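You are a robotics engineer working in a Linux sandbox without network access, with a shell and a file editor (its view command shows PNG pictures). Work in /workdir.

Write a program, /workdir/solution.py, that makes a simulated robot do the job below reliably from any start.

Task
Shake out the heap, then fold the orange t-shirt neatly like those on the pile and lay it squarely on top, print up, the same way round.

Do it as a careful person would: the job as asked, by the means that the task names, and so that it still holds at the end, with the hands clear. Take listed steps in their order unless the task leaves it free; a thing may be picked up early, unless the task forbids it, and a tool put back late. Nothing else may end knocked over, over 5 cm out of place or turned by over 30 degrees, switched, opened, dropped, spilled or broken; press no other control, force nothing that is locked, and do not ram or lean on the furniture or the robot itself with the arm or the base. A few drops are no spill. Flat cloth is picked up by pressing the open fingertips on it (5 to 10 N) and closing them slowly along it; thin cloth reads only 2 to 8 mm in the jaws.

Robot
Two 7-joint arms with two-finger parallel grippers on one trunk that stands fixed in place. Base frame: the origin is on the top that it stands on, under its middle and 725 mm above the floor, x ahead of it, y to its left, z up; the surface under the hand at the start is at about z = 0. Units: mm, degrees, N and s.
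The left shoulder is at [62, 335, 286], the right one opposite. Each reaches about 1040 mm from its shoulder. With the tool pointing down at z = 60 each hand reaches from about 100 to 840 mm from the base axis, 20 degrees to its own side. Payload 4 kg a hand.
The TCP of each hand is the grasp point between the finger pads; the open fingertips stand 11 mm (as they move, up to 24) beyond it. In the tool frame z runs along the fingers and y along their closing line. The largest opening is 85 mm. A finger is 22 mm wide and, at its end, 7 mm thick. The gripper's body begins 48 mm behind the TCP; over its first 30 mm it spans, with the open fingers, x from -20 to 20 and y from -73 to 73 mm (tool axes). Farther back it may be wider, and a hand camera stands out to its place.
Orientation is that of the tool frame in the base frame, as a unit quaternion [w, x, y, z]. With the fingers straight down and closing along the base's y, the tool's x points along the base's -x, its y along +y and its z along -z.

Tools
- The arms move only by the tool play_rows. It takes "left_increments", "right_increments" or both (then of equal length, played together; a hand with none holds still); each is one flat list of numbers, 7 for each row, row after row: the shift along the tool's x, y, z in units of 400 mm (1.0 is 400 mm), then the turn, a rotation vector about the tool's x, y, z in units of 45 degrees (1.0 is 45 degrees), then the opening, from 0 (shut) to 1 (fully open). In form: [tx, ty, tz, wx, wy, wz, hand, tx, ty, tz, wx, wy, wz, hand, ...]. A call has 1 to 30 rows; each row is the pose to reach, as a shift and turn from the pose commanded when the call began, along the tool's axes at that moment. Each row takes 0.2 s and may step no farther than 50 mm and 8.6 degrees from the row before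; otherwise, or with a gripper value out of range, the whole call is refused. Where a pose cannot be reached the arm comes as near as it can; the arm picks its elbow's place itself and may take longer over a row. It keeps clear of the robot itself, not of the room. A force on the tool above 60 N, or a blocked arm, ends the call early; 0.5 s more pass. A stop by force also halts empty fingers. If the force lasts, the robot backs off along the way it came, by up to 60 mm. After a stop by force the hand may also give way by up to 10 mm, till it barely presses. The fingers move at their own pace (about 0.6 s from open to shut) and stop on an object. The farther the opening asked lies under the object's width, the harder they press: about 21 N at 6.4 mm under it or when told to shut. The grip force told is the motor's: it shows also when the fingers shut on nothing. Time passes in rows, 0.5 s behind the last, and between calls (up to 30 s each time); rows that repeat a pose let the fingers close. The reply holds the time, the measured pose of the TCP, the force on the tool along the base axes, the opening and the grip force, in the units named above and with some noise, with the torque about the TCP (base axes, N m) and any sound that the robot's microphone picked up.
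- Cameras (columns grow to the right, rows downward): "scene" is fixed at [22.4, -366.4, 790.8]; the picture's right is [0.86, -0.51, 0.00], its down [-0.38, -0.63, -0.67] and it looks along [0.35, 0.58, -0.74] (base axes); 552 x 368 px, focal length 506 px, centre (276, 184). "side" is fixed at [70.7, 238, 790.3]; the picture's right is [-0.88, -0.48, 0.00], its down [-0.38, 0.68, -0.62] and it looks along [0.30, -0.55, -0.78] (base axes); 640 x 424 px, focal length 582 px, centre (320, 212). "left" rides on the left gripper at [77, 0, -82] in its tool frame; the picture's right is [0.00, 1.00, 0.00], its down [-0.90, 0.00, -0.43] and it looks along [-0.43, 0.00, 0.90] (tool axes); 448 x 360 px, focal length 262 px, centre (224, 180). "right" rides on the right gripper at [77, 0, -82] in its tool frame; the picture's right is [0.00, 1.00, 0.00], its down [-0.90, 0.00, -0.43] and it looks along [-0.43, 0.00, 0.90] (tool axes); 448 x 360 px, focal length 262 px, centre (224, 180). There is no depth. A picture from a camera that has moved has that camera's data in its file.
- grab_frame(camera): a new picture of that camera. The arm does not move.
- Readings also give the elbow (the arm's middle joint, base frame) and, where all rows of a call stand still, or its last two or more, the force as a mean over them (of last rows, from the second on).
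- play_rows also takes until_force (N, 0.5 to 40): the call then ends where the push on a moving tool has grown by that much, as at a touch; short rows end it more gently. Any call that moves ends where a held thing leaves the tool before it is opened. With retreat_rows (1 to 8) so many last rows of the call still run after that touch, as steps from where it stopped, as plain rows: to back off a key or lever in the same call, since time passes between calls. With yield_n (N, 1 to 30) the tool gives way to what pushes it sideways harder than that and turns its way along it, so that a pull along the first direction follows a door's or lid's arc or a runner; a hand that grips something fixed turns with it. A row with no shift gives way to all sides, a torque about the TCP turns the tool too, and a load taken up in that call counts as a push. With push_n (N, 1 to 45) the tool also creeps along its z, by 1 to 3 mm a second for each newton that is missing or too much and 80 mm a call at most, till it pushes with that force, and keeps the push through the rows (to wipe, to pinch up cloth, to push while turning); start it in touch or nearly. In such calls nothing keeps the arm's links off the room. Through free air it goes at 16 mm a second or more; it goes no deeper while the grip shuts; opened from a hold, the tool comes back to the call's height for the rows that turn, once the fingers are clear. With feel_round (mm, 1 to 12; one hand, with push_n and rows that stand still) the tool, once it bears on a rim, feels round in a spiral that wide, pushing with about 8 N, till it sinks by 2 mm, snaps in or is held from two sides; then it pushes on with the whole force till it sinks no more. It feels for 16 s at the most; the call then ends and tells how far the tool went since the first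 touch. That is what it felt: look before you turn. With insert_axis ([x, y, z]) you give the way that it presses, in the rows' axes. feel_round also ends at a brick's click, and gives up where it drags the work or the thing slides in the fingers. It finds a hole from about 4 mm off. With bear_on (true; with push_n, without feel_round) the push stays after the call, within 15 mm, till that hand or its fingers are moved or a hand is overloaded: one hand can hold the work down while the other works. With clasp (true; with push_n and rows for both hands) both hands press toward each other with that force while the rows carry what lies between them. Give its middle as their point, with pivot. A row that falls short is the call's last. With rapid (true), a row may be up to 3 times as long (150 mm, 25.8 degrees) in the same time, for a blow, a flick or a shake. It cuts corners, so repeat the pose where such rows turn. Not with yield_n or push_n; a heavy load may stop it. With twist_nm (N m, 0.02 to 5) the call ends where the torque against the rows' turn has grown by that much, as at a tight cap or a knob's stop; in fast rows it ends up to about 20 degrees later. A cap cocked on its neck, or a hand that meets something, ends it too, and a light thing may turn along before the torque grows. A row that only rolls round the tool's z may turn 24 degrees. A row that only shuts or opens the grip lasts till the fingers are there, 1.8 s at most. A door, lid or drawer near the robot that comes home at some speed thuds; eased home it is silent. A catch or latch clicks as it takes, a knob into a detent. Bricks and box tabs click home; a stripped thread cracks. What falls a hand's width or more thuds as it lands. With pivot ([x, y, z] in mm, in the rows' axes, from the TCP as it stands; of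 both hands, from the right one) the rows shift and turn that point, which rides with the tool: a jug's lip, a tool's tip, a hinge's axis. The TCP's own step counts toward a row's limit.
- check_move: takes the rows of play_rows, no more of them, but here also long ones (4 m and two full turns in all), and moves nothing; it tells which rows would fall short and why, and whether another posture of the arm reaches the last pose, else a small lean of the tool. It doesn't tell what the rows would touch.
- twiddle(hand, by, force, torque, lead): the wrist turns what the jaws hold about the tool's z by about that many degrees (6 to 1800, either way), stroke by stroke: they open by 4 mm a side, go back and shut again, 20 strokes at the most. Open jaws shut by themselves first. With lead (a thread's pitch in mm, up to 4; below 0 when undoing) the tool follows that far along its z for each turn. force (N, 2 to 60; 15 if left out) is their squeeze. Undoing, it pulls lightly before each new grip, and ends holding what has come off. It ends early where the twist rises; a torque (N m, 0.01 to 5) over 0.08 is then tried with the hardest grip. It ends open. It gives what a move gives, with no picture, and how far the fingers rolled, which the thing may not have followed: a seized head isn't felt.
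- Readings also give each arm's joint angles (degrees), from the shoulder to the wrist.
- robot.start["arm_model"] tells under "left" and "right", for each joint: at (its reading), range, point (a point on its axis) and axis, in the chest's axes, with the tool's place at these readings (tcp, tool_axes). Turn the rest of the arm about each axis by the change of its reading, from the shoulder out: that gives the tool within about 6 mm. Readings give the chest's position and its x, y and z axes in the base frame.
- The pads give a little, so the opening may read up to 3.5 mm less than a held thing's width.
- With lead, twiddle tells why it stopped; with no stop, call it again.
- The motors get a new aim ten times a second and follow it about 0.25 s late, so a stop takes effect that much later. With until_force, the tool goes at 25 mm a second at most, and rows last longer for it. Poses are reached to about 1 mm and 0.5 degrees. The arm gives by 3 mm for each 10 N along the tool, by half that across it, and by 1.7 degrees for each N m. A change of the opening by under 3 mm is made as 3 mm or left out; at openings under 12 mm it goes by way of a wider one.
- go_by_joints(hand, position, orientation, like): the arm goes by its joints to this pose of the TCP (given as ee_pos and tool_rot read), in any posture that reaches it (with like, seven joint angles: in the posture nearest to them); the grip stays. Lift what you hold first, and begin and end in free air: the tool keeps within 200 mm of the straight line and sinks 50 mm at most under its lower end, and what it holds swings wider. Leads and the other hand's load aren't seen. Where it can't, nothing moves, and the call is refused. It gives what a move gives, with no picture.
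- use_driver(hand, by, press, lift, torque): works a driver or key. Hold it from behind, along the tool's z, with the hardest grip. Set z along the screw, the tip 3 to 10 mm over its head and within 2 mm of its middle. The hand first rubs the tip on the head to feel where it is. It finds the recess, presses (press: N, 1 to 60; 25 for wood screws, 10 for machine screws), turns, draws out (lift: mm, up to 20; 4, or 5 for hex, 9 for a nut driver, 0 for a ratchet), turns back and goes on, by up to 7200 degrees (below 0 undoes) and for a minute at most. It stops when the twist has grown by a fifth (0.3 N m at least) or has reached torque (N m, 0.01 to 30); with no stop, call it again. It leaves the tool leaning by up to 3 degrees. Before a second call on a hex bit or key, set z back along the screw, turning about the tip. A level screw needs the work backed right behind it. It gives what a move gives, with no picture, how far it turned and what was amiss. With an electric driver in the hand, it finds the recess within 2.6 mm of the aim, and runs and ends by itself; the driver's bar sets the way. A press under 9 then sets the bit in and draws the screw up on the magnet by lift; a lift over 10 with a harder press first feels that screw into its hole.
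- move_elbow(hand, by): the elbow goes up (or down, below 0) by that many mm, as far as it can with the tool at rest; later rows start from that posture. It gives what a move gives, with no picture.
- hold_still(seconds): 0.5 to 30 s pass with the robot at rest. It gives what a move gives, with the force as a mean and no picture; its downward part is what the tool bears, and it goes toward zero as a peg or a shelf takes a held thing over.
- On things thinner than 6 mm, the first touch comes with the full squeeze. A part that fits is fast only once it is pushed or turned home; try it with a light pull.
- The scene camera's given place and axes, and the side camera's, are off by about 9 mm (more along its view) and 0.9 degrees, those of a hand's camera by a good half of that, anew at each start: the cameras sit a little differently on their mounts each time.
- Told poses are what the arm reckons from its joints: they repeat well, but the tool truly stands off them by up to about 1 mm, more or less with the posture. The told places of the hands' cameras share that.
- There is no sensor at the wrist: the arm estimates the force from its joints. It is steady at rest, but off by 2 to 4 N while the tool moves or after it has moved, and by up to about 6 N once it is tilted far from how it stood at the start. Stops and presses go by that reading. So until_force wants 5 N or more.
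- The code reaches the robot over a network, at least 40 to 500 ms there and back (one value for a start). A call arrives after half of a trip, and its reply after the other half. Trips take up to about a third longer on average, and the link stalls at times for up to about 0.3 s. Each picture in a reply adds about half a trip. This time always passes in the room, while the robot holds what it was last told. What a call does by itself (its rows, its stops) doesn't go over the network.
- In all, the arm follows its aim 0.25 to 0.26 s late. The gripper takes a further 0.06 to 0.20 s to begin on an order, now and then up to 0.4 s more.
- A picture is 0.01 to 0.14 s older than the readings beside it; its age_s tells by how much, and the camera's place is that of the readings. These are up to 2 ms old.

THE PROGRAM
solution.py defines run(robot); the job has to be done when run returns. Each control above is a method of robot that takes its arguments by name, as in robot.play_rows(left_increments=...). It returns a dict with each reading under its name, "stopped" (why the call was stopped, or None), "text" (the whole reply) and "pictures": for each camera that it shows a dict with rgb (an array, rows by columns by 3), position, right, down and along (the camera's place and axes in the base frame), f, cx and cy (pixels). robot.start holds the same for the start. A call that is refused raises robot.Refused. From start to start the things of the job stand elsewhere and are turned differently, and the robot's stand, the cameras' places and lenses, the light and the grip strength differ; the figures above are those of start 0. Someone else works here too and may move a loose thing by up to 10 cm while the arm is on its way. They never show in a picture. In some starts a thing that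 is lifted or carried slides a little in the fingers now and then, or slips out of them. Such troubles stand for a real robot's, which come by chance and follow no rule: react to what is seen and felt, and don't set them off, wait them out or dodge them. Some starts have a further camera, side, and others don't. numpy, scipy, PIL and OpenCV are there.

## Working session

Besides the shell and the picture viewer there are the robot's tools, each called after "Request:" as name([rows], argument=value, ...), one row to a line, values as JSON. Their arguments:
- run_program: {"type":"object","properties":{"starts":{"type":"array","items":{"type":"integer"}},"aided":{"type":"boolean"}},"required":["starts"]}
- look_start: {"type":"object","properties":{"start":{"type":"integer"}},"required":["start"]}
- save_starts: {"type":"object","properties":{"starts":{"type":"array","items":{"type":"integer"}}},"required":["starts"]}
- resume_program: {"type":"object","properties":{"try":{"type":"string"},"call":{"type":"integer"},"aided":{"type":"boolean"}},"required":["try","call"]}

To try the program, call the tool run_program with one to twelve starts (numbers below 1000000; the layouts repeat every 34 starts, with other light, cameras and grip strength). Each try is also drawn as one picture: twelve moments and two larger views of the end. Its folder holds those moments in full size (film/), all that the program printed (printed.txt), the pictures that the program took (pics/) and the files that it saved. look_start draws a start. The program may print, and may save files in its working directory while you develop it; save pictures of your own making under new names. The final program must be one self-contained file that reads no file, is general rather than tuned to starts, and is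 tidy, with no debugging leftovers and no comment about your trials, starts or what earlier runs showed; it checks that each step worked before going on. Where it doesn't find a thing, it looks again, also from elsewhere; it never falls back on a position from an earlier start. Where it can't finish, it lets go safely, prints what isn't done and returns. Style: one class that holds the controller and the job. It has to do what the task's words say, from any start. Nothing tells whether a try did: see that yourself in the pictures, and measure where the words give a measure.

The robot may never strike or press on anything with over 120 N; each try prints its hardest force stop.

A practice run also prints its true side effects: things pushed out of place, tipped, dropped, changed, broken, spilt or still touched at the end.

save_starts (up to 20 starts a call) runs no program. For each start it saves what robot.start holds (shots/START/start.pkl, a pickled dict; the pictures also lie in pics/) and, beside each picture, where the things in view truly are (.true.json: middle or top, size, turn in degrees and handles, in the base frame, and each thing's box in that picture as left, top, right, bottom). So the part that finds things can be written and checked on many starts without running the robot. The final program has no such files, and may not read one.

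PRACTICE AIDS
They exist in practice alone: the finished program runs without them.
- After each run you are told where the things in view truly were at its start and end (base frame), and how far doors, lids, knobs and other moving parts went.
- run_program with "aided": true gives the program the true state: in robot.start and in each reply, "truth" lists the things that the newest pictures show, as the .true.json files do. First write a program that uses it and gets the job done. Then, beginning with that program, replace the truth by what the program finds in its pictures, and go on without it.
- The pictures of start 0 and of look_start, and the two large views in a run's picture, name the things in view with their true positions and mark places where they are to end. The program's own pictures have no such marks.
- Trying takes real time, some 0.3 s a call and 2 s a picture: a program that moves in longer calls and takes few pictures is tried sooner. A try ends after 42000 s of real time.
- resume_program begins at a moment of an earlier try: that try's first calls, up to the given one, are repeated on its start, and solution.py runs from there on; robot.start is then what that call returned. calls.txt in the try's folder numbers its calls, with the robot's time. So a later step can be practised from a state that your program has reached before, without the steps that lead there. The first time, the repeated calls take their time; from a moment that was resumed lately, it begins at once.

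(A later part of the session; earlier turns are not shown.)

```bash
cd /workdir; ls; ls dev; wc -l dev/main.py dev/wrap.py; cat dev/variants.py; cat dev/wrap.py; ls runs | tail -30
```

```text
dev
pics
runs
shots
solution.py
start0
__pycache__
allmock.sh
cls.py
colours.py
core.py
core2.py
ed.py
hv.py
kin.py
lib.py
lib2.py
list.py
list2.py
list3.py
m_scene0.jpg
m_scene1.jpg
m_scene2.jpg
m_side0.jpg
m_side1.jpg
m_side2.jpg
main.py
mock.py
mock2.py
mont.py
mos.py
o0.jpg
o1.jpg
o2.jpg
ortho.py
place.py
scat.py
t.jpg
t2.jpg
t_kin.py
tile.py
tv.py
variants.py
wall.py
wc.npz
why.py
wrap.py
wv.py
 1006 dev/main.py
   66 dev/wrap.py
 1072 total
def extra(job, say, spy, truth, R, T):
    if hasattr(type(job.robot), 'mock'):
        from why import why
        p = job.pinch
        def pinch(plan, want, *a, **k):
            if want > 6: say('why', why(job, plan))
            return p(plan, want, *a, **k)
        job.pinch = pinch
    elif globals().get('STOP'):
        def pinch(plan, want, edges, **k):
            job.travel(plan); job.move({h: plan[h][1:2] for h in edges})
            say('pre', R(want), R({h: e[0] for h, e in edges.items()}), [job.edge_is_there(h, *edges[h]) for h in edges], T()); raise RuntimeError('stop')
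        job.pinch = pinch
VARIANTS['all'] = dict(STOP=True)


# ======== DEV
import os, time, traceback, sys
VARIANTS = {}
exec(open('/workdir/dev/variants.py').read())
def run(robot):
    mock = hasattr(type(robot), 'mock')
    st = robot.mock if mock else int(os.getcwd().split('start')[1].split('_')[0])
    out = sys.stdout if mock else open('log.txt', 'w'); t0 = time.time()
    globals().update(VARIANTS.get(st, {})); globals().update(VARIANTS.get('all', {}))
    job = ShirtFolder(robot); truth = {}
    def say(*a): print(f"[{time.time()-t0:4.0f} {job.now['time']:5.1f}]", *a, file=out, flush=True)
    say(st, VARIANTS.get(st))
    def R(x):
        if isinstance(x, dict): return {k: R(v) for k, v in x.items()}
        if isinstance(x, (tuple, list)): return [R(v) for v in x]
        if isinstance(x, np.ndarray): return np.round(x).astype(int).tolist() if x.size < 12 else '..'
        return round(float(x)) if isinstance(x, (float, np.floating)) else x
    def spy(name, show):
        f = getattr(job, name)
        def g(*a, **k):
            r = f(*a, **k); s = show(r, *a, **k)
            if s is not None: say(name, s)
            return r
        setattr(job, name, g)
    grab = robot.grab_frame; shots = []
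    def picture(hand):
        r = grab(camera=hand); shots.append(hand)
        for t in r.get('truth') or []:
            if t['name'] == 'orange t-shirt' or t['name'].startswith('folded') and t['centre'][2] > 28: truth[t['name'][0]] = t
        return r['pictures'][hand]
    job.picture = picture
    W = lambda: [job.now[h + '_grip_width'] for h in HANDS]
    def T():
        t = truth.get('o'); return '' if t is None else f"T own{R([c[:2] for c in t['own_corners']])} neck{R(t['neck'])} open{t['lies_open']} top{t['top_z']}"
    def note(r, rows, **k):
        l = [x[:150] for x in job.now['text'].split('\n') if 'stopped' in x or 'reach' in x or 'leant' in x or 'sound' in x.lower() or 'thud' in x]
        return l or None
    spy('play', note)
    spy('swing', lambda r, h, q: (h, r, R(np.abs(job.joints(h) - q).max())))
    spy('route', lambda r, e, d: None if len(r) < 3 and job.route_margin(r) > 16 else ([''.join(h[0] for h in l) for l in r], R(job.route_margin(r))))
    spy('study_pile', lambda r, n: (R(job.pile), R(job.pile_size), R(job.pile_top), 'T', 'f' in truth and (truth['f']['centre'], truth['f']['yaw'] + 90)))
    spy('survey', lambda r: ('wall', R(job.wall[0] @ unit(job.wall[1])), R(job.wall[1])))
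    spy('choose_place', lambda r, hd, o, c: (R(world(r, o.mean(0))), R(r[1]), 'room', R(lookup(job.space, world(r, o)).min()), R(list(c(r))), 'n', 0))
    spy('pinch', lambda r, plan, want, edges, **k: (r, 'want', R(want), W(), {h[0]: (R(e[0]), R(norm(plan[h][2, 4:6])), R(norm(plan[h][-3, 4:6]))) for h, e in edges.items()}))
    spy('edge_is_there', lambda r, *a: None if r else a[0] + ' NO')
    spy('shake', lambda r, h: (W(), 'span', R(norm(job.pose('left')[:3] - job.pose('right')[:3]))))
    spy('lay', lambda r, *a, **k: None if r else 'LOST')
    def seen(r, *a):
        np.save(f'cloth{len(shots)}.npy', job.cloth.astype('f4')) if not mock else None
        return f"#{len(shots)} area {len(job.cloth) * CELL ** 2 / 1000:.0f} print {job.print_up} " + T()
    spy('see_shirt', seen)
    spy('find_hem', lambda r: str(R(r)))
    spy('align', lambda r, f: R(r))
    spy('lies_flat', lambda r, *a: r)
    spy('overhang', lambda r, *a: R(r) or None)
    def charted(r, p):
        if not mock or os.environ.get('CHART'): cv2.imwrite(f'space{st}.png', np.clip(128 + job.space * 2, 0, 255).astype('u1')[::-1, ::-1])
    spy('chart_table', charted)
    extra(job, say, spy, truth, R, T)
    try:
        job.run()
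    except Exception:
        say(traceback.format_exc()[-900:]); print('crash')
    say('end', T(), truth.get('o', {}).get('corners'))
006_start15
006_start17
006_start22
006_start3
006_start4
006_start6
007_start106
007_start108
007_start119
007_start17
007_start38
007_start4
007_start40
007_start51
007_start6
007_start72
007_start74
007_start85
008_start0
008_start10
008_start14
008_start19
008_start21
008_start23
008_start3
008_start32
008_start5
008_start7
008_start8
008_start9
```

```bash
cd /workdir; sed -n 1,420p dev/main.py
```

```text
"""Shakes out a crumpled t-shirt, folds it like those on the pile and lays it on top of them.

Lengths are in mm and angles in degrees, in the base frame. A pose of a hand is
[x, y, z, yaw, lean x, lean y, opening], a way is a list of poses. A frame on the table is
(origin, heading), with y along the heading and x to the right of it; a shirt's frame has its
origin in the middle of the hem and heads for the collar.
"""
from itertools import permutations, product

import cv2
import numpy as np
from scipy import ndimage
from scipy.spatial.transform import Rotation

HANDS = ("left", "right")
SIDE = {"left": 1, "right": -1}
OPEN, AJAR = 85.0, 26.0
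FINGERTIP = 24.0
UPPER_ARM, FOREARM, HAND = 421.0, 314.0, 309.5
CAMERA = np.array([77.0, 0.0, -82.0])
# Balls (x, y, z, radius) that cover the hand, in the tool frame; RADII adds those of the arm.
HAND_BALLS = np.array([
    [0, 0, -12, 14], [0, 42, -60, 22], [0, -42, -60, 22], [0, 0, -100, 42], [80, 0, -85, 28],
    [-45, 0, -125, 24], [48, 24, -175, 30], [48, -24, -175, 30], [0, 0, -170, 46],
    [0, 0, -240, 46], [0, 0, -310, 52]], float)
RADII = np.r_[HAND_BALLS[:, 3], 45, 45, 55, 50, 50]
CLEARANCE = 22.0
SILL_FROM_END = 680.0
RAISED = np.array([0, 0, 70.0, 0, 0, 0, 0])

UNSEEN, OTHER, MAT, WOOD, CLOTH = range(5)
CELL = 2.5
GRID = np.stack(np.meshgrid(np.arange(-350, 950, CELL), np.arange(-950, 650, CELL), indexing="ij"), -1)

# The outline of half a t-shirt, in widths and lengths of the folded one.
PATTERN = np.array([(0, 0), (0.85, 0), (0.85, 1.12), (1.0, 1.12), (1.08, 1.3), (0.95, 1.62), (0.3, 1.88), (0, 1.88)])

# How a hand may stand during a gesture: least, most and best value and the cost of a degree off it, for
# the half turn of the hand, its yaw, and its pitch and lean at the pinch, aloft and at the release.
FOLDING = np.array([(0, 1, 0.5, 0), (-25, 25, 0, 0.15), (-40, 40, 0, 0.05), (-10, 10, 0, 0.3), (-50, 50, 0, 0.02),
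                    (-40, 45, 5, 0.02), (-45, 45, 0, 0.05), (-25, 45, 30, 0.08)]).T
HANGING = np.array([(0, 1, 0.5, 0), (-25, 25, 0, 0.15), (-35, 35, 0, 0.06), (-10, 10, 0, 0.3), (-60, 60, 0, 0.03),
                    (-65, 65, 0, 0.02), (-45, 45, 0, 0.04), (-45, 45, 0, 0.03)]).T
CARRYING = np.array([(0, 1, 0.5, 0), (-1, 1, 0, 1), (-20, 20, 0, 0.3), (-8, 8, 0, 0.4), (-25, 25, 0, 0.15),
                     (-45, 45, 0, 0.04), (-20, 20, 0, 0.4), (-20, 60, 50, 0.15)]).T

CUFF_INSET, CUFF_SPAN = 24, 420
HEM_DRAG, HEM_SAG, HEM_SHAKE = 0, 0, False
INSET, SLEEVE_INSET, FOLD_LIFT = 22, 22, 0.7
HALF_GRIP, BULGE = 62, 10
CARRY_DEPTH, CARRY_DRAG = 40, 10


def unit(angle):
    return np.stack([np.cos(np.radians(angle)), np.sin(np.radians(angle))], -1)


def bearing(v):
    return np.degrees(np.arctan2(v[..., 1], v[..., 0]))


def wrap(angle):
    return (angle + 180) % 360 - 180


def left_of(v):
    return np.stack([-v[..., 1], v[..., 0]], -1)


def norm(v):
    return np.sqrt((v * v).sum(-1))


def over(x):
    return np.maximum(x, 0)


def dear(want):
    """What a want of margin costs."""
    return want + want ** 2 / 12


def acos(x):
    return np.degrees(np.arccos(np.clip(x, -1, 1)))


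def world(frame, points):
    return frame[0] + np.asarray(points) @ unit(frame[1] + np.array([-90, 0]))


def local(frame, points):
    return (points - frame[0]) @ unit(frame[1] + np.array([-90, 0])).T


def lookup(chart, points):
    index = np.clip(np.round((points - GRID[0, 0]) / CELL).astype(int), 0, np.array(chart.shape) - 1)
    return chart[index[..., 0], index[..., 1]]


def attitude(poses):
    """The tool's axes at these poses, as the columns of rotation matrices."""
    flat = poses.reshape(-1, 7)
    zero = np.zeros(len(flat))
    lean = Rotation.from_rotvec(np.c_[-flat[:, 5], flat[:, 4], zero], degrees=True)
    yaw = Rotation.from_rotvec(np.c_[zero, zero, flat[:, 3]], degrees=True)
    return ((lean * yaw).as_matrix() * [-1, 1, -1]).reshape(*poses.shape[:-1], 3, 3)


def as_pose(place, axes, opening):
    lean = unit(bearing(-axes[:, 2])) * acos(-axes[2, 2])
    upright = Rotation.from_rotvec([lean[1], -lean[0], 0], degrees=True).apply(-axes[:, 0])
    return np.r_[place, bearing(upright), lean, opening]


def drawn_back(poses, by):
    """These poses, moved back along the fingers."""
    poses = np.array(poses, float)
    poses[..., :3] -= by * attitude(poses)[..., 2]
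    return poses


def gesture(path, tilts):
    """Ways of a hand, one for each row of tilts, whose fingertips follow a path, with approach and retreat.

    The path's rows are x, y, z, the bearing of the closing line, the stage (0 at the pinch,
    1 aloft, 2 at the release) and the opening.
    """
    closing = unit(path[:, 3])
    blend = over(1 - np.abs(path[:, 4] - np.arange(3)[:, None]))
    ways = np.zeros((len(tilts), len(path), 7))
    ways[..., :3], ways[..., 6] = path[:, :3], path[:, 5]
    ways[..., 3] = path[:, 3] + 90 + 180 * np.round(tilts[:, :1]) + tilts[:, 1:2]
    ways[..., 4:6] = (tilts[:, 2::2] @ blend)[..., None] * left_of(closing) + (tilts[:, 3::2] @ blend)[..., None] * closing
    ways = drawn_back(ways, FINGERTIP)
    before, after = drawn_back(ways[:, :1], 45), drawn_back(ways[:, -1:], 40)
    after[..., 6] = AJAR
    return np.concatenate([before + RAISED, before, ways, after, after + RAISED], 1)


def between(ways, step, turn):
    """These ways with poses put in, so that all move together in steps no longer than those given."""
    legs = np.diff(ways, axis=-2)
    lean, yaw = norm(legs[..., 4:6]), np.abs(legs[..., 3])
    need = np.maximum(norm(legs[..., :3]) / step, (np.hypot(yaw, lean) + 0.3 * np.minimum(yaw, lean)) / turn)
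    counts = np.ceil(need.max(tuple(range(need.ndim - 1)))).clip(1).astype(int)
    poses = [ways[..., k, :] + legs[..., k, :] * (i + 1) / n for k, n in enumerate(counts) for i in range(n)]
    return np.stack([ways[..., 0, :]] + poses, -2)


def classify(picture):
    """What each pixel shows, told by its colour."""
    rgb = cv2.GaussianBlur(picture["rgb"].astype(np.float32) / 255, (0, 0), 0.9)
    light, red, yellow = cv2.split(cv2.cvtColor(rgb, cv2.COLOR_RGB2Lab))
    warmth = np.hypot(red, yellow) / (light + 16)
    cloth = (red > np.interp(light, [20, 40, 60, 70, 78, 85], [10.5, 14.5, 17.5, 15.5, 11.5, 7])) & (yellow > red)
    mat = (red < -3) & (red < -0.3 * yellow) & (light > 12) & (light < 80)
    wood = (warmth > 0.15) & (yellow > 8) & ~cloth & ~mat
    if wood.any():
        wood &= warmth > 0.65 * np.percentile(warmth[wood], 70)
    return np.select([cloth, mat, wood], [CLOTH, MAT, WOOD], OTHER).astype(np.uint8)


def flatten(picture, height):
    """What the picture shows at each cell of the grid, taken to lie at this height."""
    ray = np.dstack([GRID, np.full(GRID.shape[:2], height)]) - picture["position"]
    scale = picture["f"] / np.maximum(ray @ picture["along"], 1.0)
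    column = ray @ picture["right"] * scale + picture["cx"] - 0.5
    row = ray @ picture["down"] * scale + picture["cy"] - 0.5
    return cv2.remap(classify(picture), column.astype(np.float32), row.astype(np.float32), cv2.INTER_NEAREST)


def mosaic(pictures, height):
    """One chart of several pictures; each cell comes from the steepest view that isn't hidden."""
    charts = np.array([flatten(p, height) for p in pictures])
    doubt = np.array([norm(GRID - np.array(p["position"][:2])) for p in pictures])
    doubt += 2000 * (charts == OTHER) + 4000 * (charts == UNSEEN)
    return np.take_along_axis(charts, doubt.argmin(0)[None], 0)[0]


def patches(mask, least_area):
    """The connected parts of a mask, with their holes filled, the largest first."""
    labels, _ = ndimage.label(ndimage.binary_opening(mask, iterations=2))
    areas = np.bincount(labels.ravel())[1:] * CELL ** 2
    return [ndimage.binary_fill_holes(labels == k + 1) for k in np.argsort(-areas) if areas[k] > least_area]


def print_on(chart, patch):
    """The points of the print on this patch of cloth, or None."""
    found = patches(patch & (chart != CLOTH) & (chart != WOOD), 2500)
    return GRID[found[0]] if found else None


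class ShirtFolder:
    """Drives both arms, reads the cameras and does the job."""

    def __init__(self, robot):
        self.robot, self.now = robot, robot.start
        chest, axes = np.array(self.now["chest position"]), np.array(self.now["chest axes"])
        self.arm, self.shoulder = {}, {}
        for hand in HANDS:
            model = self.now["arm_model"][hand]
            axis, point = np.array(model["axis"]) @ axes, np.array(model["point"]) @ axes + chest
            axis /= norm(axis)[:, None]
            self.arm[hand] = dict(
                at=np.array(model["at"]), range=np.array(model["range"]), point=point, axis=axis,
                cross=np.cross(np.eye(3), axis[:, None]), tcp=np.array(model["tcp"]) @ axes + chest,
                tool=(np.array(model["tool_axes"]) @ axes).T)
            self.shoulder[hand] = np.r_[point[0, :2], point[1, 2]]
        self.opening = {hand: OPEN for hand in HANDS}
        self.random = np.random.default_rng(0)
        self.wall = self.space = self.mat = None
        self.sill = -np.inf
        self.things = np.full(GRID.shape[:2], 1000.0)
        self.pile = self.pile_size = self.pile_top = self.pile_print = None
        self.cloth, self.print_up = None, False

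    # ---- readings

    def joints(self, hand):
        return np.array(self.now[hand + "_joint angles"], float)

    def rotation(self, hand):
        return Rotation.from_quat(np.roll(self.now[hand + "_tool_rot"], -1))

    def pose(self, hand):
        return as_pose(self.now[hand + "_ee_pos"], self.rotation(hand).as_matrix(), self.opening[hand])

    def holds(self, hands):
        return all(self.now[hand + "_grip_width"] > 0.5 for hand in hands)

    def picture(self, hand):
        return self.robot.grab_frame(camera=hand)["pictures"][hand]

    # ---- the model of the arms

    def chain(self, hand, q):
        """The tool's place and axes, and each joint's point and axis, at the joint angles q."""
        arm = self.arm[hand]
        turns = np.moveaxis(np.radians(q - arm["at"]), -1, 0)[..., None, None]
        rot, shift = np.broadcast_to(np.eye(3), q.shape[:-1] + (3, 3)), np.zeros(3)
        points, axes = [], []
        for point, axis, cross, turn in zip(arm["point"], arm["axis"], arm["cross"], turns):
            points.append(rot @ point + shift)
            axes.append(rot @ axis)
            rot = rot @ (np.eye(3) + np.sin(turn) * cross + (1 - np.cos(turn)) * (cross @ cross))
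            shift = points[-1] - rot @ point
        return rot @ arm["tcp"] + shift, rot @ arm["tool"], np.stack(points, -2), np.stack(axes, -2)

    def follow(self, hand, q, place, goal):
        """The joint angles nearest to q that bring the tool to a pose close by."""
        for _ in range(2):
            tcp, tool, points, axes = self.chain(hand, q)
            error = np.concatenate([(place - tcp) / 1000, np.cross(tool, goal, axis=-2).sum(-1) / 2], -1)
            effect = np.concatenate([np.cross(axes, (tcp[..., None, :] - points) / 1000), axes], -1)
            step = effect @ np.linalg.solve(np.swapaxes(effect, -1, -2) @ effect + 1e-4 * np.eye(6), error[..., None])
            q = q + np.clip(np.degrees(step[..., 0]), -30, 30)
        return q

    def solve(self, hand, poses):
        """The joint angles for these poses with the elbow up."""
        goal = attitude(poses)
        wrist = poses[..., :3] - HAND * goal[..., 2] - self.shoulder[hand]
        far = np.clip(norm(wrist), 200, UPPER_ARM + FOREARM - 5)
        q = np.zeros(poses.shape)
        q[..., 0] = -SIDE[hand] * bearing(wrist)
        q[..., 1] = acos(wrist[..., 2] / norm(wrist))
        q[..., 1] -= acos((UPPER_ARM ** 2 + far ** 2 - FOREARM ** 2) / (2 * UPPER_ARM * far))
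        q[..., 3] = 180 - acos((UPPER_ARM ** 2 + FOREARM ** 2 - far ** 2) / (2 * UPPER_ARM * FOREARM))
        rest = np.swapaxes(self.chain(hand, q)[1], -1, -2) @ goal
        q[..., 4] = SIDE[hand] * bearing(-rest[..., :2, 2])
        q[..., 5] = acos(rest[..., 2, 2])
        q[..., 6] = -SIDE[hand] * bearing(rest[..., 2, :2])
        return self.follow(hand, q, poses[..., :3], goal)

    def track(self, hand, q, ways):
        """The joint angles along these ways, as the arm takes them from q."""
        goals, angles = attitude(ways), []
        for k in range(ways.shape[-2]):
            q = self.follow(hand, q, ways[..., k, :3], goals[..., k, :, :])
            angles.append(q)
        return np.stack(angles, -2)

    def balls(self, hand, q):
        tcp, tool, points, _ = self.chain(hand, q)
        elbow, wrist = points[..., 3, :], points[..., 5, :]
        links = [wrist + (elbow - wrist) * t for t in (1 / 3, 2 / 3, 1)]
        links += [elbow + (self.shoulder[hand] - elbow) * t for t in (1 / 3, 2 / 3)]
        gripper = tcp[..., None, :] + HAND_BALLS[:, :3] @ np.swapaxes(tool, -1, -2)
        return np.concatenate([gripper, np.stack(links, -2)], -2)

    def room(self, hand, balls):
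        """How far an arm's balls keep from the wall and its sill, the robot's stand and the table's things."""
        x, y, z = np.moveaxis(balls, -1, 0)
        along, wall = np.moveaxis(-local(self.wall, balls[..., :2]), -1, 0)
        sill = np.sqrt(over(wall - 62) ** 2 + over(np.abs(z - 185) - 20) ** 2 + over(self.sill - along) ** 2)
        foot = np.sqrt(over(np.abs(x + 25) - 65) ** 2 + y ** 2 + over(z - 100) ** 2) - 32
        mast = np.hypot(np.hypot(x + 0.3 * over(z - 110), y), over(z - 900)) - 22
        gap = np.minimum.reduce([wall, sill, foot, mast]) - RADII
        for side, shoulder in self.shoulder.items():
            n = len(HAND_BALLS) if side == hand else len(RADII)
            base = np.hypot(norm(balls[..., :n, :2] - shoulder[:2]), over(z[..., :n] - shoulder[2]))
            gap[..., :n] = np.minimum(gap[..., :n], base - 55 - RADII[:n])
        below = np.minimum(z, np.hypot(lookup(self.things, balls[..., :2]), over(z - 45))) + 15 - RADII
        return np.minimum(gap.min(-1), below[..., 1:].min(-1))

    @staticmethod
    def apart(a, b):
        square = (a * a).sum(-1)[..., :, None] + (b * b).sum(-1)[..., None, :] - 2 * a @ np.swapaxes(b, -1, -2)
        return (np.sqrt(over(square)) - RADII[:, None] - RADII).min((-1, -2))

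    def ease(self, hand, q):
        """The least margin of each posture, in clearance or its worth in joint travel, and its balls."""
        low, high = self.arm[hand]["range"].T
        balls = self.balls(hand, q)
        travel = np.minimum(q - low, high - q) * [3, 3, 3, 7, 3, 4, 3]
        margins = [travel.min(-1), 2 * (q[..., 3] - 12), 14 + np.abs(q[..., 5])]
        return np.minimum.reduce(margins + [self.room(hand, balls)]), balls

    # ---- planning

    def rate(self, hand, ways, bias):
        """The best of these ways for one arm: their numbers, want of margin, cost and balls."""
        poses = between(ways, 120, 30)
        q = self.track(hand, self.solve(hand, ways[:, 0]), poses)
        ease, balls = self.ease(hand, q)
        miss = norm(self.chain(hand, q)[0] - poses[..., :3]).max(1)
        jump = np.abs(np.diff(q, axis=1)).max((1, 2), initial=0)
        want = np.maximum.reduce([over(CLEARANCE - ease.min(1)), miss - 3, (jump - 55) / 2])
        cost = dear(want) + bias + 0.03 * over(50 - ease.min(1))
        best = np.argsort(cost)[:50]
        return best, want[best], cost[best], balls[best]

    def rests(self, hand):
        """Places where a hand may wait while the other works."""
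        poses = np.array([np.r_[self.shoulder[hand][:2] + far * unit(angle), 360, angle + 180, 0, 0, OPEN]
                          for far in (300, 420) for angle in range(-120, 121, 20)])
        return poses[:, None], 0.02 * np.abs(self.solve(hand, poses) - self.joints(hand)).max(1)

    def pair(self, left, right):
        """Of two arms' rated ways, the pair that fits best: its cost, want of margin and the ways' numbers."""
        moments = np.linspace(0, 1, max(left[3].shape[1], right[3].shape[1]))
        balls = [b[:, np.round(moments * (b.shape[1] - 1)).astype(int)] for b in (left[3], right[3])]
        alone = left[2][:, None] + right[2]
        best = (np.inf,)
        for chunk in np.array_split(np.argsort(alone, axis=None), alone.size // 60 + 1)[:12]:
            i, j = np.unravel_index(chunk, alone.shape)
            if alone[i[0], j[0]] >= best[0]:
                break
            clash = over(CLEARANCE - self.apart(balls[0][i], balls[1][j]).min(-1))
            cost = alone[i, j] + dear(clash)
            k = cost.argmin()
            want = max(left[1][i[k]], right[1][j[k]], clash[k])
            best = min(best, (cost[k], want, left[0][i[k]], right[0][j[k]]))
        return best

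    def choose(self, options):
        """From (ways, bias) for one hand or both, the ways that fit best together; an idle hand gets a rest."""
        options = {hand: options.get(hand) or self.rests(hand) for hand in HANDS}
        numbers = self.pair(*(self.rate(hand, *options[hand]) for hand in HANDS))[2:]
        return {hand: options[hand][0][k] for hand, k in zip(HANDS, numbers)}

    def fit(self, paths, style, rounds, enough=0):
        """Searches the hands' tilts for these paths (hand -> path): gives the cost, want of margin and ways."""
        least, most, best, weight = style
        tilts, ways, rated = {}, {}, {}
        for hand in HANDS:
            if hand in paths:
                tilts[hand] = best + (self.random.uniform(least, most, (64, 8)) - best) * self.random.uniform(0.3, 1, (64, 1))
            else:
                ways[hand], bias = self.rests(hand)
                rated[hand] = self.rate(hand, ways[hand], bias)
        for k in range(rounds):
            for hand, path in paths.items():
                ways[hand] = gesture(path, tilts[hand])
                rated[hand] = self.rate(hand, ways[hand], np.abs(tilts[hand] - best) @ weight)
            cost, want, *numbers = self.pair(rated["left"], rated["right"])
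            if want < enough or want > 110 - 20 * min(k, 3):
                break
            for hand in paths:
                parents = tilts[hand][np.r_[[numbers[HANDS.index(hand)]] * 40, np.repeat(rated[hand][0][:8], 3)]]
                change = self.random.normal(0, 0.25 * 0.75 ** k, parents.shape) * (self.random.random(parents.shape) < 0.5)
                change[0] = 0
                tilts[hand] = np.clip(parents + change * (most - least), least, most)
        return cost, want, {hand: ways[hand][k] for hand, k in zip(HANDS, numbers)}

    def share(self, paths, style, rough=False):
        """Gives one or two paths to the hands that do them best: the cost, want of margin, ways and hands."""
        orders = sorted(permutations(HANDS, len(paths)), key=lambda hands: sum(
            norm(path[:, :2] - self.shoulder[hand][:2]).mean() for hand, path in zip(hands, paths)))
        best = (np.inf,)
        for k, hands in enumerate(orders * (1 if rough else 12)):
            found = self.fit(dict(zip(hands, paths)), style, *((4, 2) if rough else (8,)))
            best = min(best, (*found, hands), key=lambda item: item[0])
            if best[1] < (8 if rough else k - 3):
                break
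        return best

    def margin(self, tracks, rest):
        """The least margin while arms go through these joint angles; near its ends a way may be as tight as they."""
        found = {hand: self.ease(hand, tracks.get(hand, rest[hand])) for hand in HANDS}
        gaps = [self.apart(found["left"][1], found["right"][1])]
        for hand in tracks:
            gaps += [found[hand][0], found[hand][1][:, 0, 2] - 135]
        ramp = np.linspace(0, 1, len(gaps[0]))
        return min(np.min(g + over(CLEARANCE - g[0]) * ramp[::-1] + over(CLEARANCE - g[-1]) * ramp) for g in gaps)

    def route_margin(self, route):
        rest, least = {hand: self.joints(hand) for hand in HANDS}, np.inf
        for leg in route:
            least = min(least, self.margin({hand: np.linspace(rest[hand], q, 18) for hand, q in leg.items()}, rest))
            rest.update(leg)
        return least

    def route(self, ends, detour):
        """Legs (hand -> joint angles) that lead to these postures through free air."""
        plain = [[ends]] + [[{hand: ends[hand]} for hand in order] for order in permutations(ends)]
        best, margin = None, -np.inf
        for attempt in range(3 * detour, 600):
            route = list(plain[attempt % len(plain)])
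            for hand in list(self.random.permutation(list(ends)))[:(attempt >= 3) + (attempt % 120 >= 60)]:
```

```bash
cd /workdir; sed -n 420,730p dev/main.py
```

```text
            for hand in list(self.random.permutation(list(ends)))[:(attempt >= 3) + (attempt % 120 >= 60)]:
                via = self.joints(hand) + (ends[hand] - self.joints(hand)) * self.random.uniform(0.1, 0.9)
                lift, bend = self.random.uniform(-12, 30), self.random.uniform(70, 115)
                via[:6] = via[0] + self.random.uniform(-50, 40), lift, 0, bend, 0, min(180 - lift - bend, 100)
                last = [hand in leg for leg in route].index(True)
                route.insert(self.random.integers(last + 1), {str(hand): via})
            found = self.route_margin(route)
            if found > margin:
                best, margin = route, found
            if margin > 16:
                break
        if margin < -5:
            raise RuntimeError("the arms find no clear way")
        return best

    # ---- moving

    def play(self, rows, **options):
        """Plays up to 30 poses for each hand in one call; tells whether nothing stopped it."""
        increments = {}
        for hand, poses in rows.items():
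            back = self.rotation(hand).inv()
            shift = back.apply(poses[:, :3] - self.pose(hand)[:3]) / 400
            turn = (back * Rotation.from_matrix(attitude(poses))).as_rotvec(degrees=True) / 45
            increments[hand + "_increments"] = np.c_[shift, turn, np.clip(poses[:, 6] / OPEN, 0, 1)].ravel().tolist()
            self.opening[hand] = poses[-1, 6]
        self.now = self.robot.play_rows(**increments, **options)
        return not self.now["stopped"]

    def from_here(self, ways, step, turn):
        full = np.array([[self.pose(hand), *way] for hand, way in ways.items()])
        full[:, :, 3] = np.unwrap(full[:, :, 3], period=360)
        return between(full, step, turn)[:, 1:]

    def move(self, ways, step=42, **options):
        """Takes the hands along these ways; tells whether nothing stopped them."""
        while True:
            rows = self.from_here(ways, step, 7.8)
            if not self.play(dict(zip(ways, rows[:, :30])), **options):
                return False
            if rows.shape[1] <= 30:
                return True
            ways = dict(zip(ways, rows[:, 30:]))

    def swing(self, hand, q):
        """Goes by the joints to this posture; tells whether the robot would."""
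        place, axes = self.chain(hand, q)[:2]
        turn = np.roll(Rotation.from_matrix(axes).as_quat(), 1)
        try:
            self.now = self.robot.go_by_joints(hand=hand, position=place.tolist(), orientation=turn.tolist(), like=q.tolist())
        except self.robot.Refused:
            return False
        return not self.now["stopped"]

    def glide(self, leg, openings):
        """Takes the arms straight through their joints' angles to these postures; tells whether they got there."""
        here = {hand: self.joints(hand) for hand in HANDS}
        count = 1
        for hand, q in leg.items():
            places, axes = self.chain(hand, np.linspace(here[hand], q, 25))[:2]
            turns = Rotation.from_matrix(axes[1:] @ np.swapaxes(axes[:-1], 1, 2)).magnitude()
            count = max(count, int(24 * max(norm(np.diff(places, axis=0)).max() / 40, np.degrees(turns).max() / 7.2)) + 1)
        ways = {}
        for hand, q in leg.items():
            places, axes = self.chain(hand, np.linspace(here[hand], q, count + 1))[:2]
            ways[hand] = np.array([as_pose(place, tool, openings[hand]) for place, tool in zip(places, axes)])
        tracks = {hand: self.track(hand, here[hand], way) for hand, way in ways.items()}
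        near = all(np.abs(tracks[hand][-1] - q).max() < 35 for hand, q in leg.items())
        if near and self.margin(tracks, here) > min(self.route_margin([leg]) - 3, 10):
            return self.move({hand: way[1:] for hand, way in ways.items()}, step=46)
        return all(self.route_margin([{hand: q}]) > -5 and self.swing(hand, q) for hand, q in leg.items())

    def travel(self, plan):
        """Brings the empty hands, elbows up, to where their ways begin."""
        ends = {hand: self.solve(hand, way[0]) for hand, way in plan.items()}
        openings = {hand: way[0, 6] for hand, way in plan.items()}
        for attempt in range(4):
            if all(self.glide(leg, openings) for leg in self.route(ends, attempt > 0)):
                break
        else:
            raise RuntimeError("the arms can't get to where they are needed")
        for hand, q in ends.items():
            if np.abs(self.joints(hand) - q).max() > 10:
                self.swing(hand, q)
        if any(self.opening[hand] != openings[hand] for hand in plan):
            self.move({hand: way[:1] for hand, way in plan.items()})

    # ---- seeing

    def views(self, hand, target, height):
        """Poses from which the hand's camera looks down on the target, and their bias."""
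        yaw, lean = np.array(list(product(range(0, 360, 15), (0, 10, 20, 32, 45)))).T
        poses = np.c_[np.zeros((len(yaw), 3)), yaw, unit(yaw) * lean[:, None], np.full(len(yaw), OPEN)]
        axes = attitude(poses)
        ray = axes @ [-0.33, 0, 0.944]
        poses[:, :3] = target + ray * height / ray[:, 2:] - axes @ CAMERA
        effort = np.abs(self.solve(hand, poses) - self.joints(hand)).max(1)
        return poses[:, None], 0.03 * effort + 0.2 * np.abs(lean - 20)

    def look_at(self, targets, height):
        """Pictures of these points (hand -> x, y, z) from above."""
        options = {}
        for hand, target in targets.items():
            ways, bias = zip(*(self.views(hand, target, height * share) for share in (1, 0.85)))
            options[hand] = np.concatenate(ways), np.r_[bias[0], bias[1] + 3]
        self.travel(self.choose(options))
        return [self.picture(hand) for hand in targets]

    def find_wall(self, pictures):
        """The wall's foot is the longest line at which the wooden top ends."""
        points, facing = [], []
        for picture in pictures:
            chart = flatten(picture, 0)
            wood, other = (cv2.blur((chart == kind).astype(np.float32), (13, 13)) for kind in (WOOD, OTHER))
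            edge = (wood > 0.4) & (other > 0.4)
            points.append(GRID[edge])
            facing.append(bearing(np.stack(np.gradient(other - wood), -1)[edge]))
        points, facing = np.concatenate(points), np.concatenate(facing)
        best = (300, None, None)
        for angle in range(-90, 91):
            edge = points[np.abs(wrap(facing - angle)) < 20]
            far = edge @ unit(angle)
            votes = np.convolve(np.bincount((far[far > 150] // 5).astype(int), minlength=3), [1, 2, 1], "same")
            if votes.max() > best[0]:
                best = (votes.max(), angle, edge[np.abs(far - 5 * votes.argmax() - 2.5) < 12])
        _, angle, edge = best
        if angle is not None:
            self.wall = (edge.mean(0), angle - np.degrees(np.polyfit(edge @ unit(angle + 90), edge @ unit(angle), 1)[0]))

    def survey(self):
        """Finds the wall, the heap and the pile, and charts where there is room for the shirt."""
        first = self.now["pictures"]
        pictures = [first[hand] for hand in HANDS]
        self.find_wall(pictures)
        if self.wall is None:
            self.find_wall(first.values())
        if self.wall is None:
            raise RuntimeError("the table's far edge isn't to be seen")
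        for spots in ([(340, 60), (290, -440)], [(420, -120), (120, -600)], [(300, 300), (480, -480)]):
            spots = np.array(spots, float)
            spots -= over(local(self.wall, spots)[:, 1:] + 260) * unit(self.wall[1])
            pictures += self.look_at({hand: np.r_[spot, 0] for hand, spot in zip(HANDS, spots)}, 540)
            chart = mosaic(pictures[2:], 25)
            found = [(patch, print_on(chart, patch)) for patch in patches(chart == CLOTH, 12000)]
            found.sort(key=lambda item: 0 if item[1] is None else -len(item[1]))
            if len(found) > 1 and found[0][1] is not None:
                self.find_wall(pictures)
                self.cloth = GRID[found[1][0]]
                self.chart_table(pictures + self.study_pile(GRID[found[0][0]].mean(0)))
                return
        raise RuntimeError("the heap and the pile aren't both to be seen")

    def carrier(self, point):
        return min(HANDS, key=lambda hand: norm(point - self.shoulder[hand][:2]))

    def printed_patch(self, picture, height, near):
        """The points of the printed cloth nearest to a place and those of its print, or None."""
        chart = flatten(picture, height)
        found = [(GRID[patch], print_on(chart, patch)) for patch in patches(chart == CLOTH, 12000)]
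        found = [item for item in found if item[1] is not None]
        return min(found, key=lambda item: norm(item[1].mean(0) - near), default=None)

    def study_pile(self, near):
        """Measures the pile from straight above, its height by the print's parallax; gives the pictures."""
        hand = self.carrier(near)
        for attempt in range(4):
            ways, bias = self.views(hand, np.r_[near, 50], 370 + 40 * attempt)
            aside = np.pad(unit(ways[..., 3] + 90) * 110, ((0, 0), (0, 0), (0, 5)))
            ways = np.concatenate([np.concatenate([ways + sign * aside, ways], 1) for sign in (-1, 1)])
            plan = self.choose({hand: (ways, np.tile(bias, 2))})
            self.travel(plan)
            pictures = [self.picture(hand)]
            self.move({hand: plan[hand][1:]})
            pictures.append(self.picture(hand))
            seen = [self.printed_patch(picture, 0, near) for picture in pictures]
            if any(item is None for item in seen):
                continue
            base = np.array(pictures[0]["position"][:2]) - pictures[1]["position"][:2]
            parallax = (seen[1][1].mean(0) - seen[0][1].mean(0)) @ base / (base @ base)
            self.pile_top = pictures[1]["position"][2] * parallax / (1 + parallax)
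            points, printed = self.printed_patch(pictures[1], self.pile_top, near) or seen[1]
            centre, size, angle = cv2.minAreaRect(points.astype(np.float32))
            heading = angle + 90 * (size[1] > size[0])
            heading += 180 * ((printed.mean(0) - centre) @ unit(heading) > 0)
            self.pile, self.pile_size, self.pile_print = (np.array(centre), heading), np.sort(size), printed
            if norm(near - centre) < 50 and self.pile_top > 5 and len(points) * CELL ** 2 > 0.8 * np.prod(size):
                return pictures
            near = np.array(centre)
        raise RuntimeError("the pile can't be made out")

    def off_pile(self, points):
        return norm(over(np.abs(local(self.pile, points)) - self.pile_size / 2))

    def chart_table(self, pictures):
        """Charts the free top: the mat, the bare wood between it and the wall, and where the heap lies."""
        charts = np.array([flatten(picture, 0) for picture in pictures])
        green = GRID[patches((charts == MAT).any(0), 0)[0]]
        corners = local(self.wall, green)
        hull = cv2.convexHull(np.round((world(self.wall, np.r_[corners, corners * [1, 0]]) - GRID[0, 0]) / CELL).astype(np.int32))
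        table = cv2.fillConvexPoly(np.zeros(GRID.shape[:2], np.uint8), hull[..., ::-1].copy(), 1) > 0
        strip = local(self.wall, GRID)[..., 1] > np.percentile(corners[:, 1], 98) - 10
        free = np.isin(charts, (MAT, CLOTH)).any(0) | (charts == WOOD).any(0) & strip
        free = ndimage.binary_closing(free, np.ones((3, 3)), iterations=4) & (self.off_pile(GRID) > 20) & table
        self.space = CELL * (ndimage.distance_transform_edt(free) - ndimage.distance_transform_edt(~free))
        self.things = CELL * ndimage.distance_transform_edt(free | ~ndimage.binary_erosion(table, iterations=8))
        self.sill = SILL_FROM_END - np.percentile(corners[:, 0], 99.8)
        self.mat = table & ~strip & (self.off_pile(GRID) > 50)

    def see_shirt(self, expected, height=6):
        """Looks at where the shirt should lie and takes its outline; looks again if it isn't all in view."""
        for attempt in range(4):
            middle = expected.mean(0)
            shift = np.array([0, 130.0])
            targets = {hand: np.r_[middle + SIDE[hand] * shift, 0] for hand in HANDS}
            chart = mosaic(self.look_at(targets, 470 + 30 * attempt), height)
            found = patches(((chart == CLOTH) | (chart == WOOD) & self.mat) & (self.off_pile(GRID) > 15), 12000)
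            if found:
                patch = min(found, key=lambda part: norm(GRID[part].mean(0) - middle))
                expected = self.cloth = GRID[patch]
                self.print_up = print_on(chart, patch) is not None
                if not (chart[ndimage.binary_dilation(patch, iterations=3)] == UNSEEN).any():
                    return
        raise RuntimeError("the shirt isn't to be seen")

    def find_hem(self):
        """The frame of a straight edge as long as a hem, with two square corners, and its half length; or None."""
        width = self.pile_size[0]
        best = (0.86, None)
        for heading in range(0, 360, 2):
            x, y = local((np.zeros(2), heading), self.cloth).T
            edge = np.percentile(y, 0.5)
            near = y < edge + 0.7 * width
            low, high = np.percentile(x[near], (1, 99))
            fill = near.sum() * CELL ** 2 / ((high - low) * 0.7 * width) - 0.05 * abs(high - low - 1.66 * width) / width
            if 1.4 * width < high - low < 1.9 * width and fill > best[0]:
                best = (fill, ((world((0, heading), [(low + high) / 2, edge]), heading), (high - low) / 1.96))
        return best[1]

    def sections(self, frame, levels):
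        """Where the shirt begins and ends in x at these values of y."""
        x, y = local(frame, self.cloth).T
        cuts = [x[np.abs(y - level) < 5] for level in levels]
        return np.array([(cut.min(), cut.max()) if len(cut) else (0, 0) for cut in cuts])

    def align(self, frame):
        """The frame set on the middle line of the shirt as it lies, and the shirt's length."""
        y = local(frame, self.cloth)[:, 1]
        levels = y.min() + np.ptp(y) * np.array([0.12, 0.2, 0.3, 0.4, 0.5, 0.88, 0.9, 0.92])
        slope, offset = np.polyfit(levels, self.sections(frame, levels).mean(1), 1)
        frame = (world(frame, [offset, 0]), frame[1] - np.degrees(np.arctan(slope)))
        low, high = np.percentile(local(frame, self.cloth)[:, 1], (0.7, 99.95))
        return (world(frame, [0, low]), frame[1]), high - low

    def lies_flat(self, frame, length):
        cuts = self.sections(frame, length * np.array([0.1, 0.2, 0.3, 0.4, 0.5, 0.75, 0.82])) / self.pile_size[0]
        return length > 1.75 * self.pile_size[1] and np.abs(cuts).min() > 0.74 and np.abs(cuts[:5]).max() < 0.95

    # ---- the paths of the fingertips

    @staticmethod
    def laid_out(frame, rows):
        """Rows of a path, given in a frame, in the base frame."""
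        rows = np.array(rows, float)
        rows[:, :2], rows[:, 3] = world(frame, rows[:, :2]), rows[:, 3] + frame[1]
        return rows

    @staticmethod
    def edge_grip(edge, inset, height=9):
        """The first row of a path that pinches an edge from behind, with the outer finger just off the cloth."""
        return edge[0], edge[1] + inset / 2 - 8, height, 0, 0, inset + 10

    @staticmethod
    def joined(pick, lay):
        """One path of two, with the least turn between them."""
        lay[:, 3] = pick[-1, 3] + wrap(lay[:, 3] - pick[-1, 3])
        return np.r_[pick, lay]

    def shake_paths(self, tips, inset, frame):
        """Two tips of the cloth (left, right) are lifted and drawn apart; the hem comes down on the frame's origin."""
        heap = (tips.mean(0), bearing(tips[0] - tips[1]) + 90)
        near, far = min(norm(tips[0] - tips[1]) / 2 - inset, CUFF_SPAN / 2), CUFF_SPAN / 2
        paths = []
        for side in (1, -1):
            x = side * (norm(tips[0] - tips[1]) / 2 - inset)
            pick = self.laid_out(heap, [(x, 0, 9, 0, 0, 44), (x, 0, 120, 0, 0.4, 0)])
            paths.append(self.joined(pick, self.laid_out(frame, [
                (side * near, 70, 400, 0, 1, 0), (side * far, 70, 400, 0, 1, 0), (side * far, -20, 280, 0, 1, 0),
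                (side * far, 110, 155, 0, 1.5, 0), (side * far, 265, 10, 0, 2, 0)])))
        return paths

    def relay_paths(self, hem, edges, inset, frame, flip):
        """The hem is lifted at two edges (x, y); the shirt is laid on the frame, its collar first."""
        length = PATTERN[-1, 1] * self.pile_size[1]
        top, turn = length + HEM_DRAG, 180 * flip
        paths = []
        for edge, side in zip(edges, (1, -1) if flip else (-1, 1)):
            x = side * norm(edges[0] - edges[1]) / 2
            pick = self.laid_out(hem, [self.edge_grip(edge, inset), (edge[0], edge[1] + 50, 130, 0, 0.4, 0)])
            paths.append(self.joined(pick, self.laid_out(frame, [
                (x, top - 25, length + 10, turn, 1, 0), (x, top - 5, length - 25, turn, 1, 0),
                (x, (top + 20) / 2 + HEM_SAG, length / 2 - 10 - HEM_SAG, turn, 1.4, 0), (x, inset, 7, turn, 2, 0)])))
        return paths

    def fold_path(self, line, edge, inset, landing, steps):
        """An edge (x, y) behind a line is carried over it in an arc, to where it is mirrored."""
        reach, u = -edge[1] - inset, np.linspace(0, 1, steps + 1)[1:]
        along = reach * (u - 0.5 - np.cos(np.pi * u) / 2)
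        height = 6 + (landing - 6) * u + FOLD_LIFT * reach * over(np.sin(np.pi * u)) ** 0.8
        return self.laid_out(line, [self.edge_grip(edge, inset)] + [(edge[0], y, z, 0, 2 * t, 0) for y, z, t in zip(along, height, u)])

    def carry_path(self, bundle, length, depth):
```

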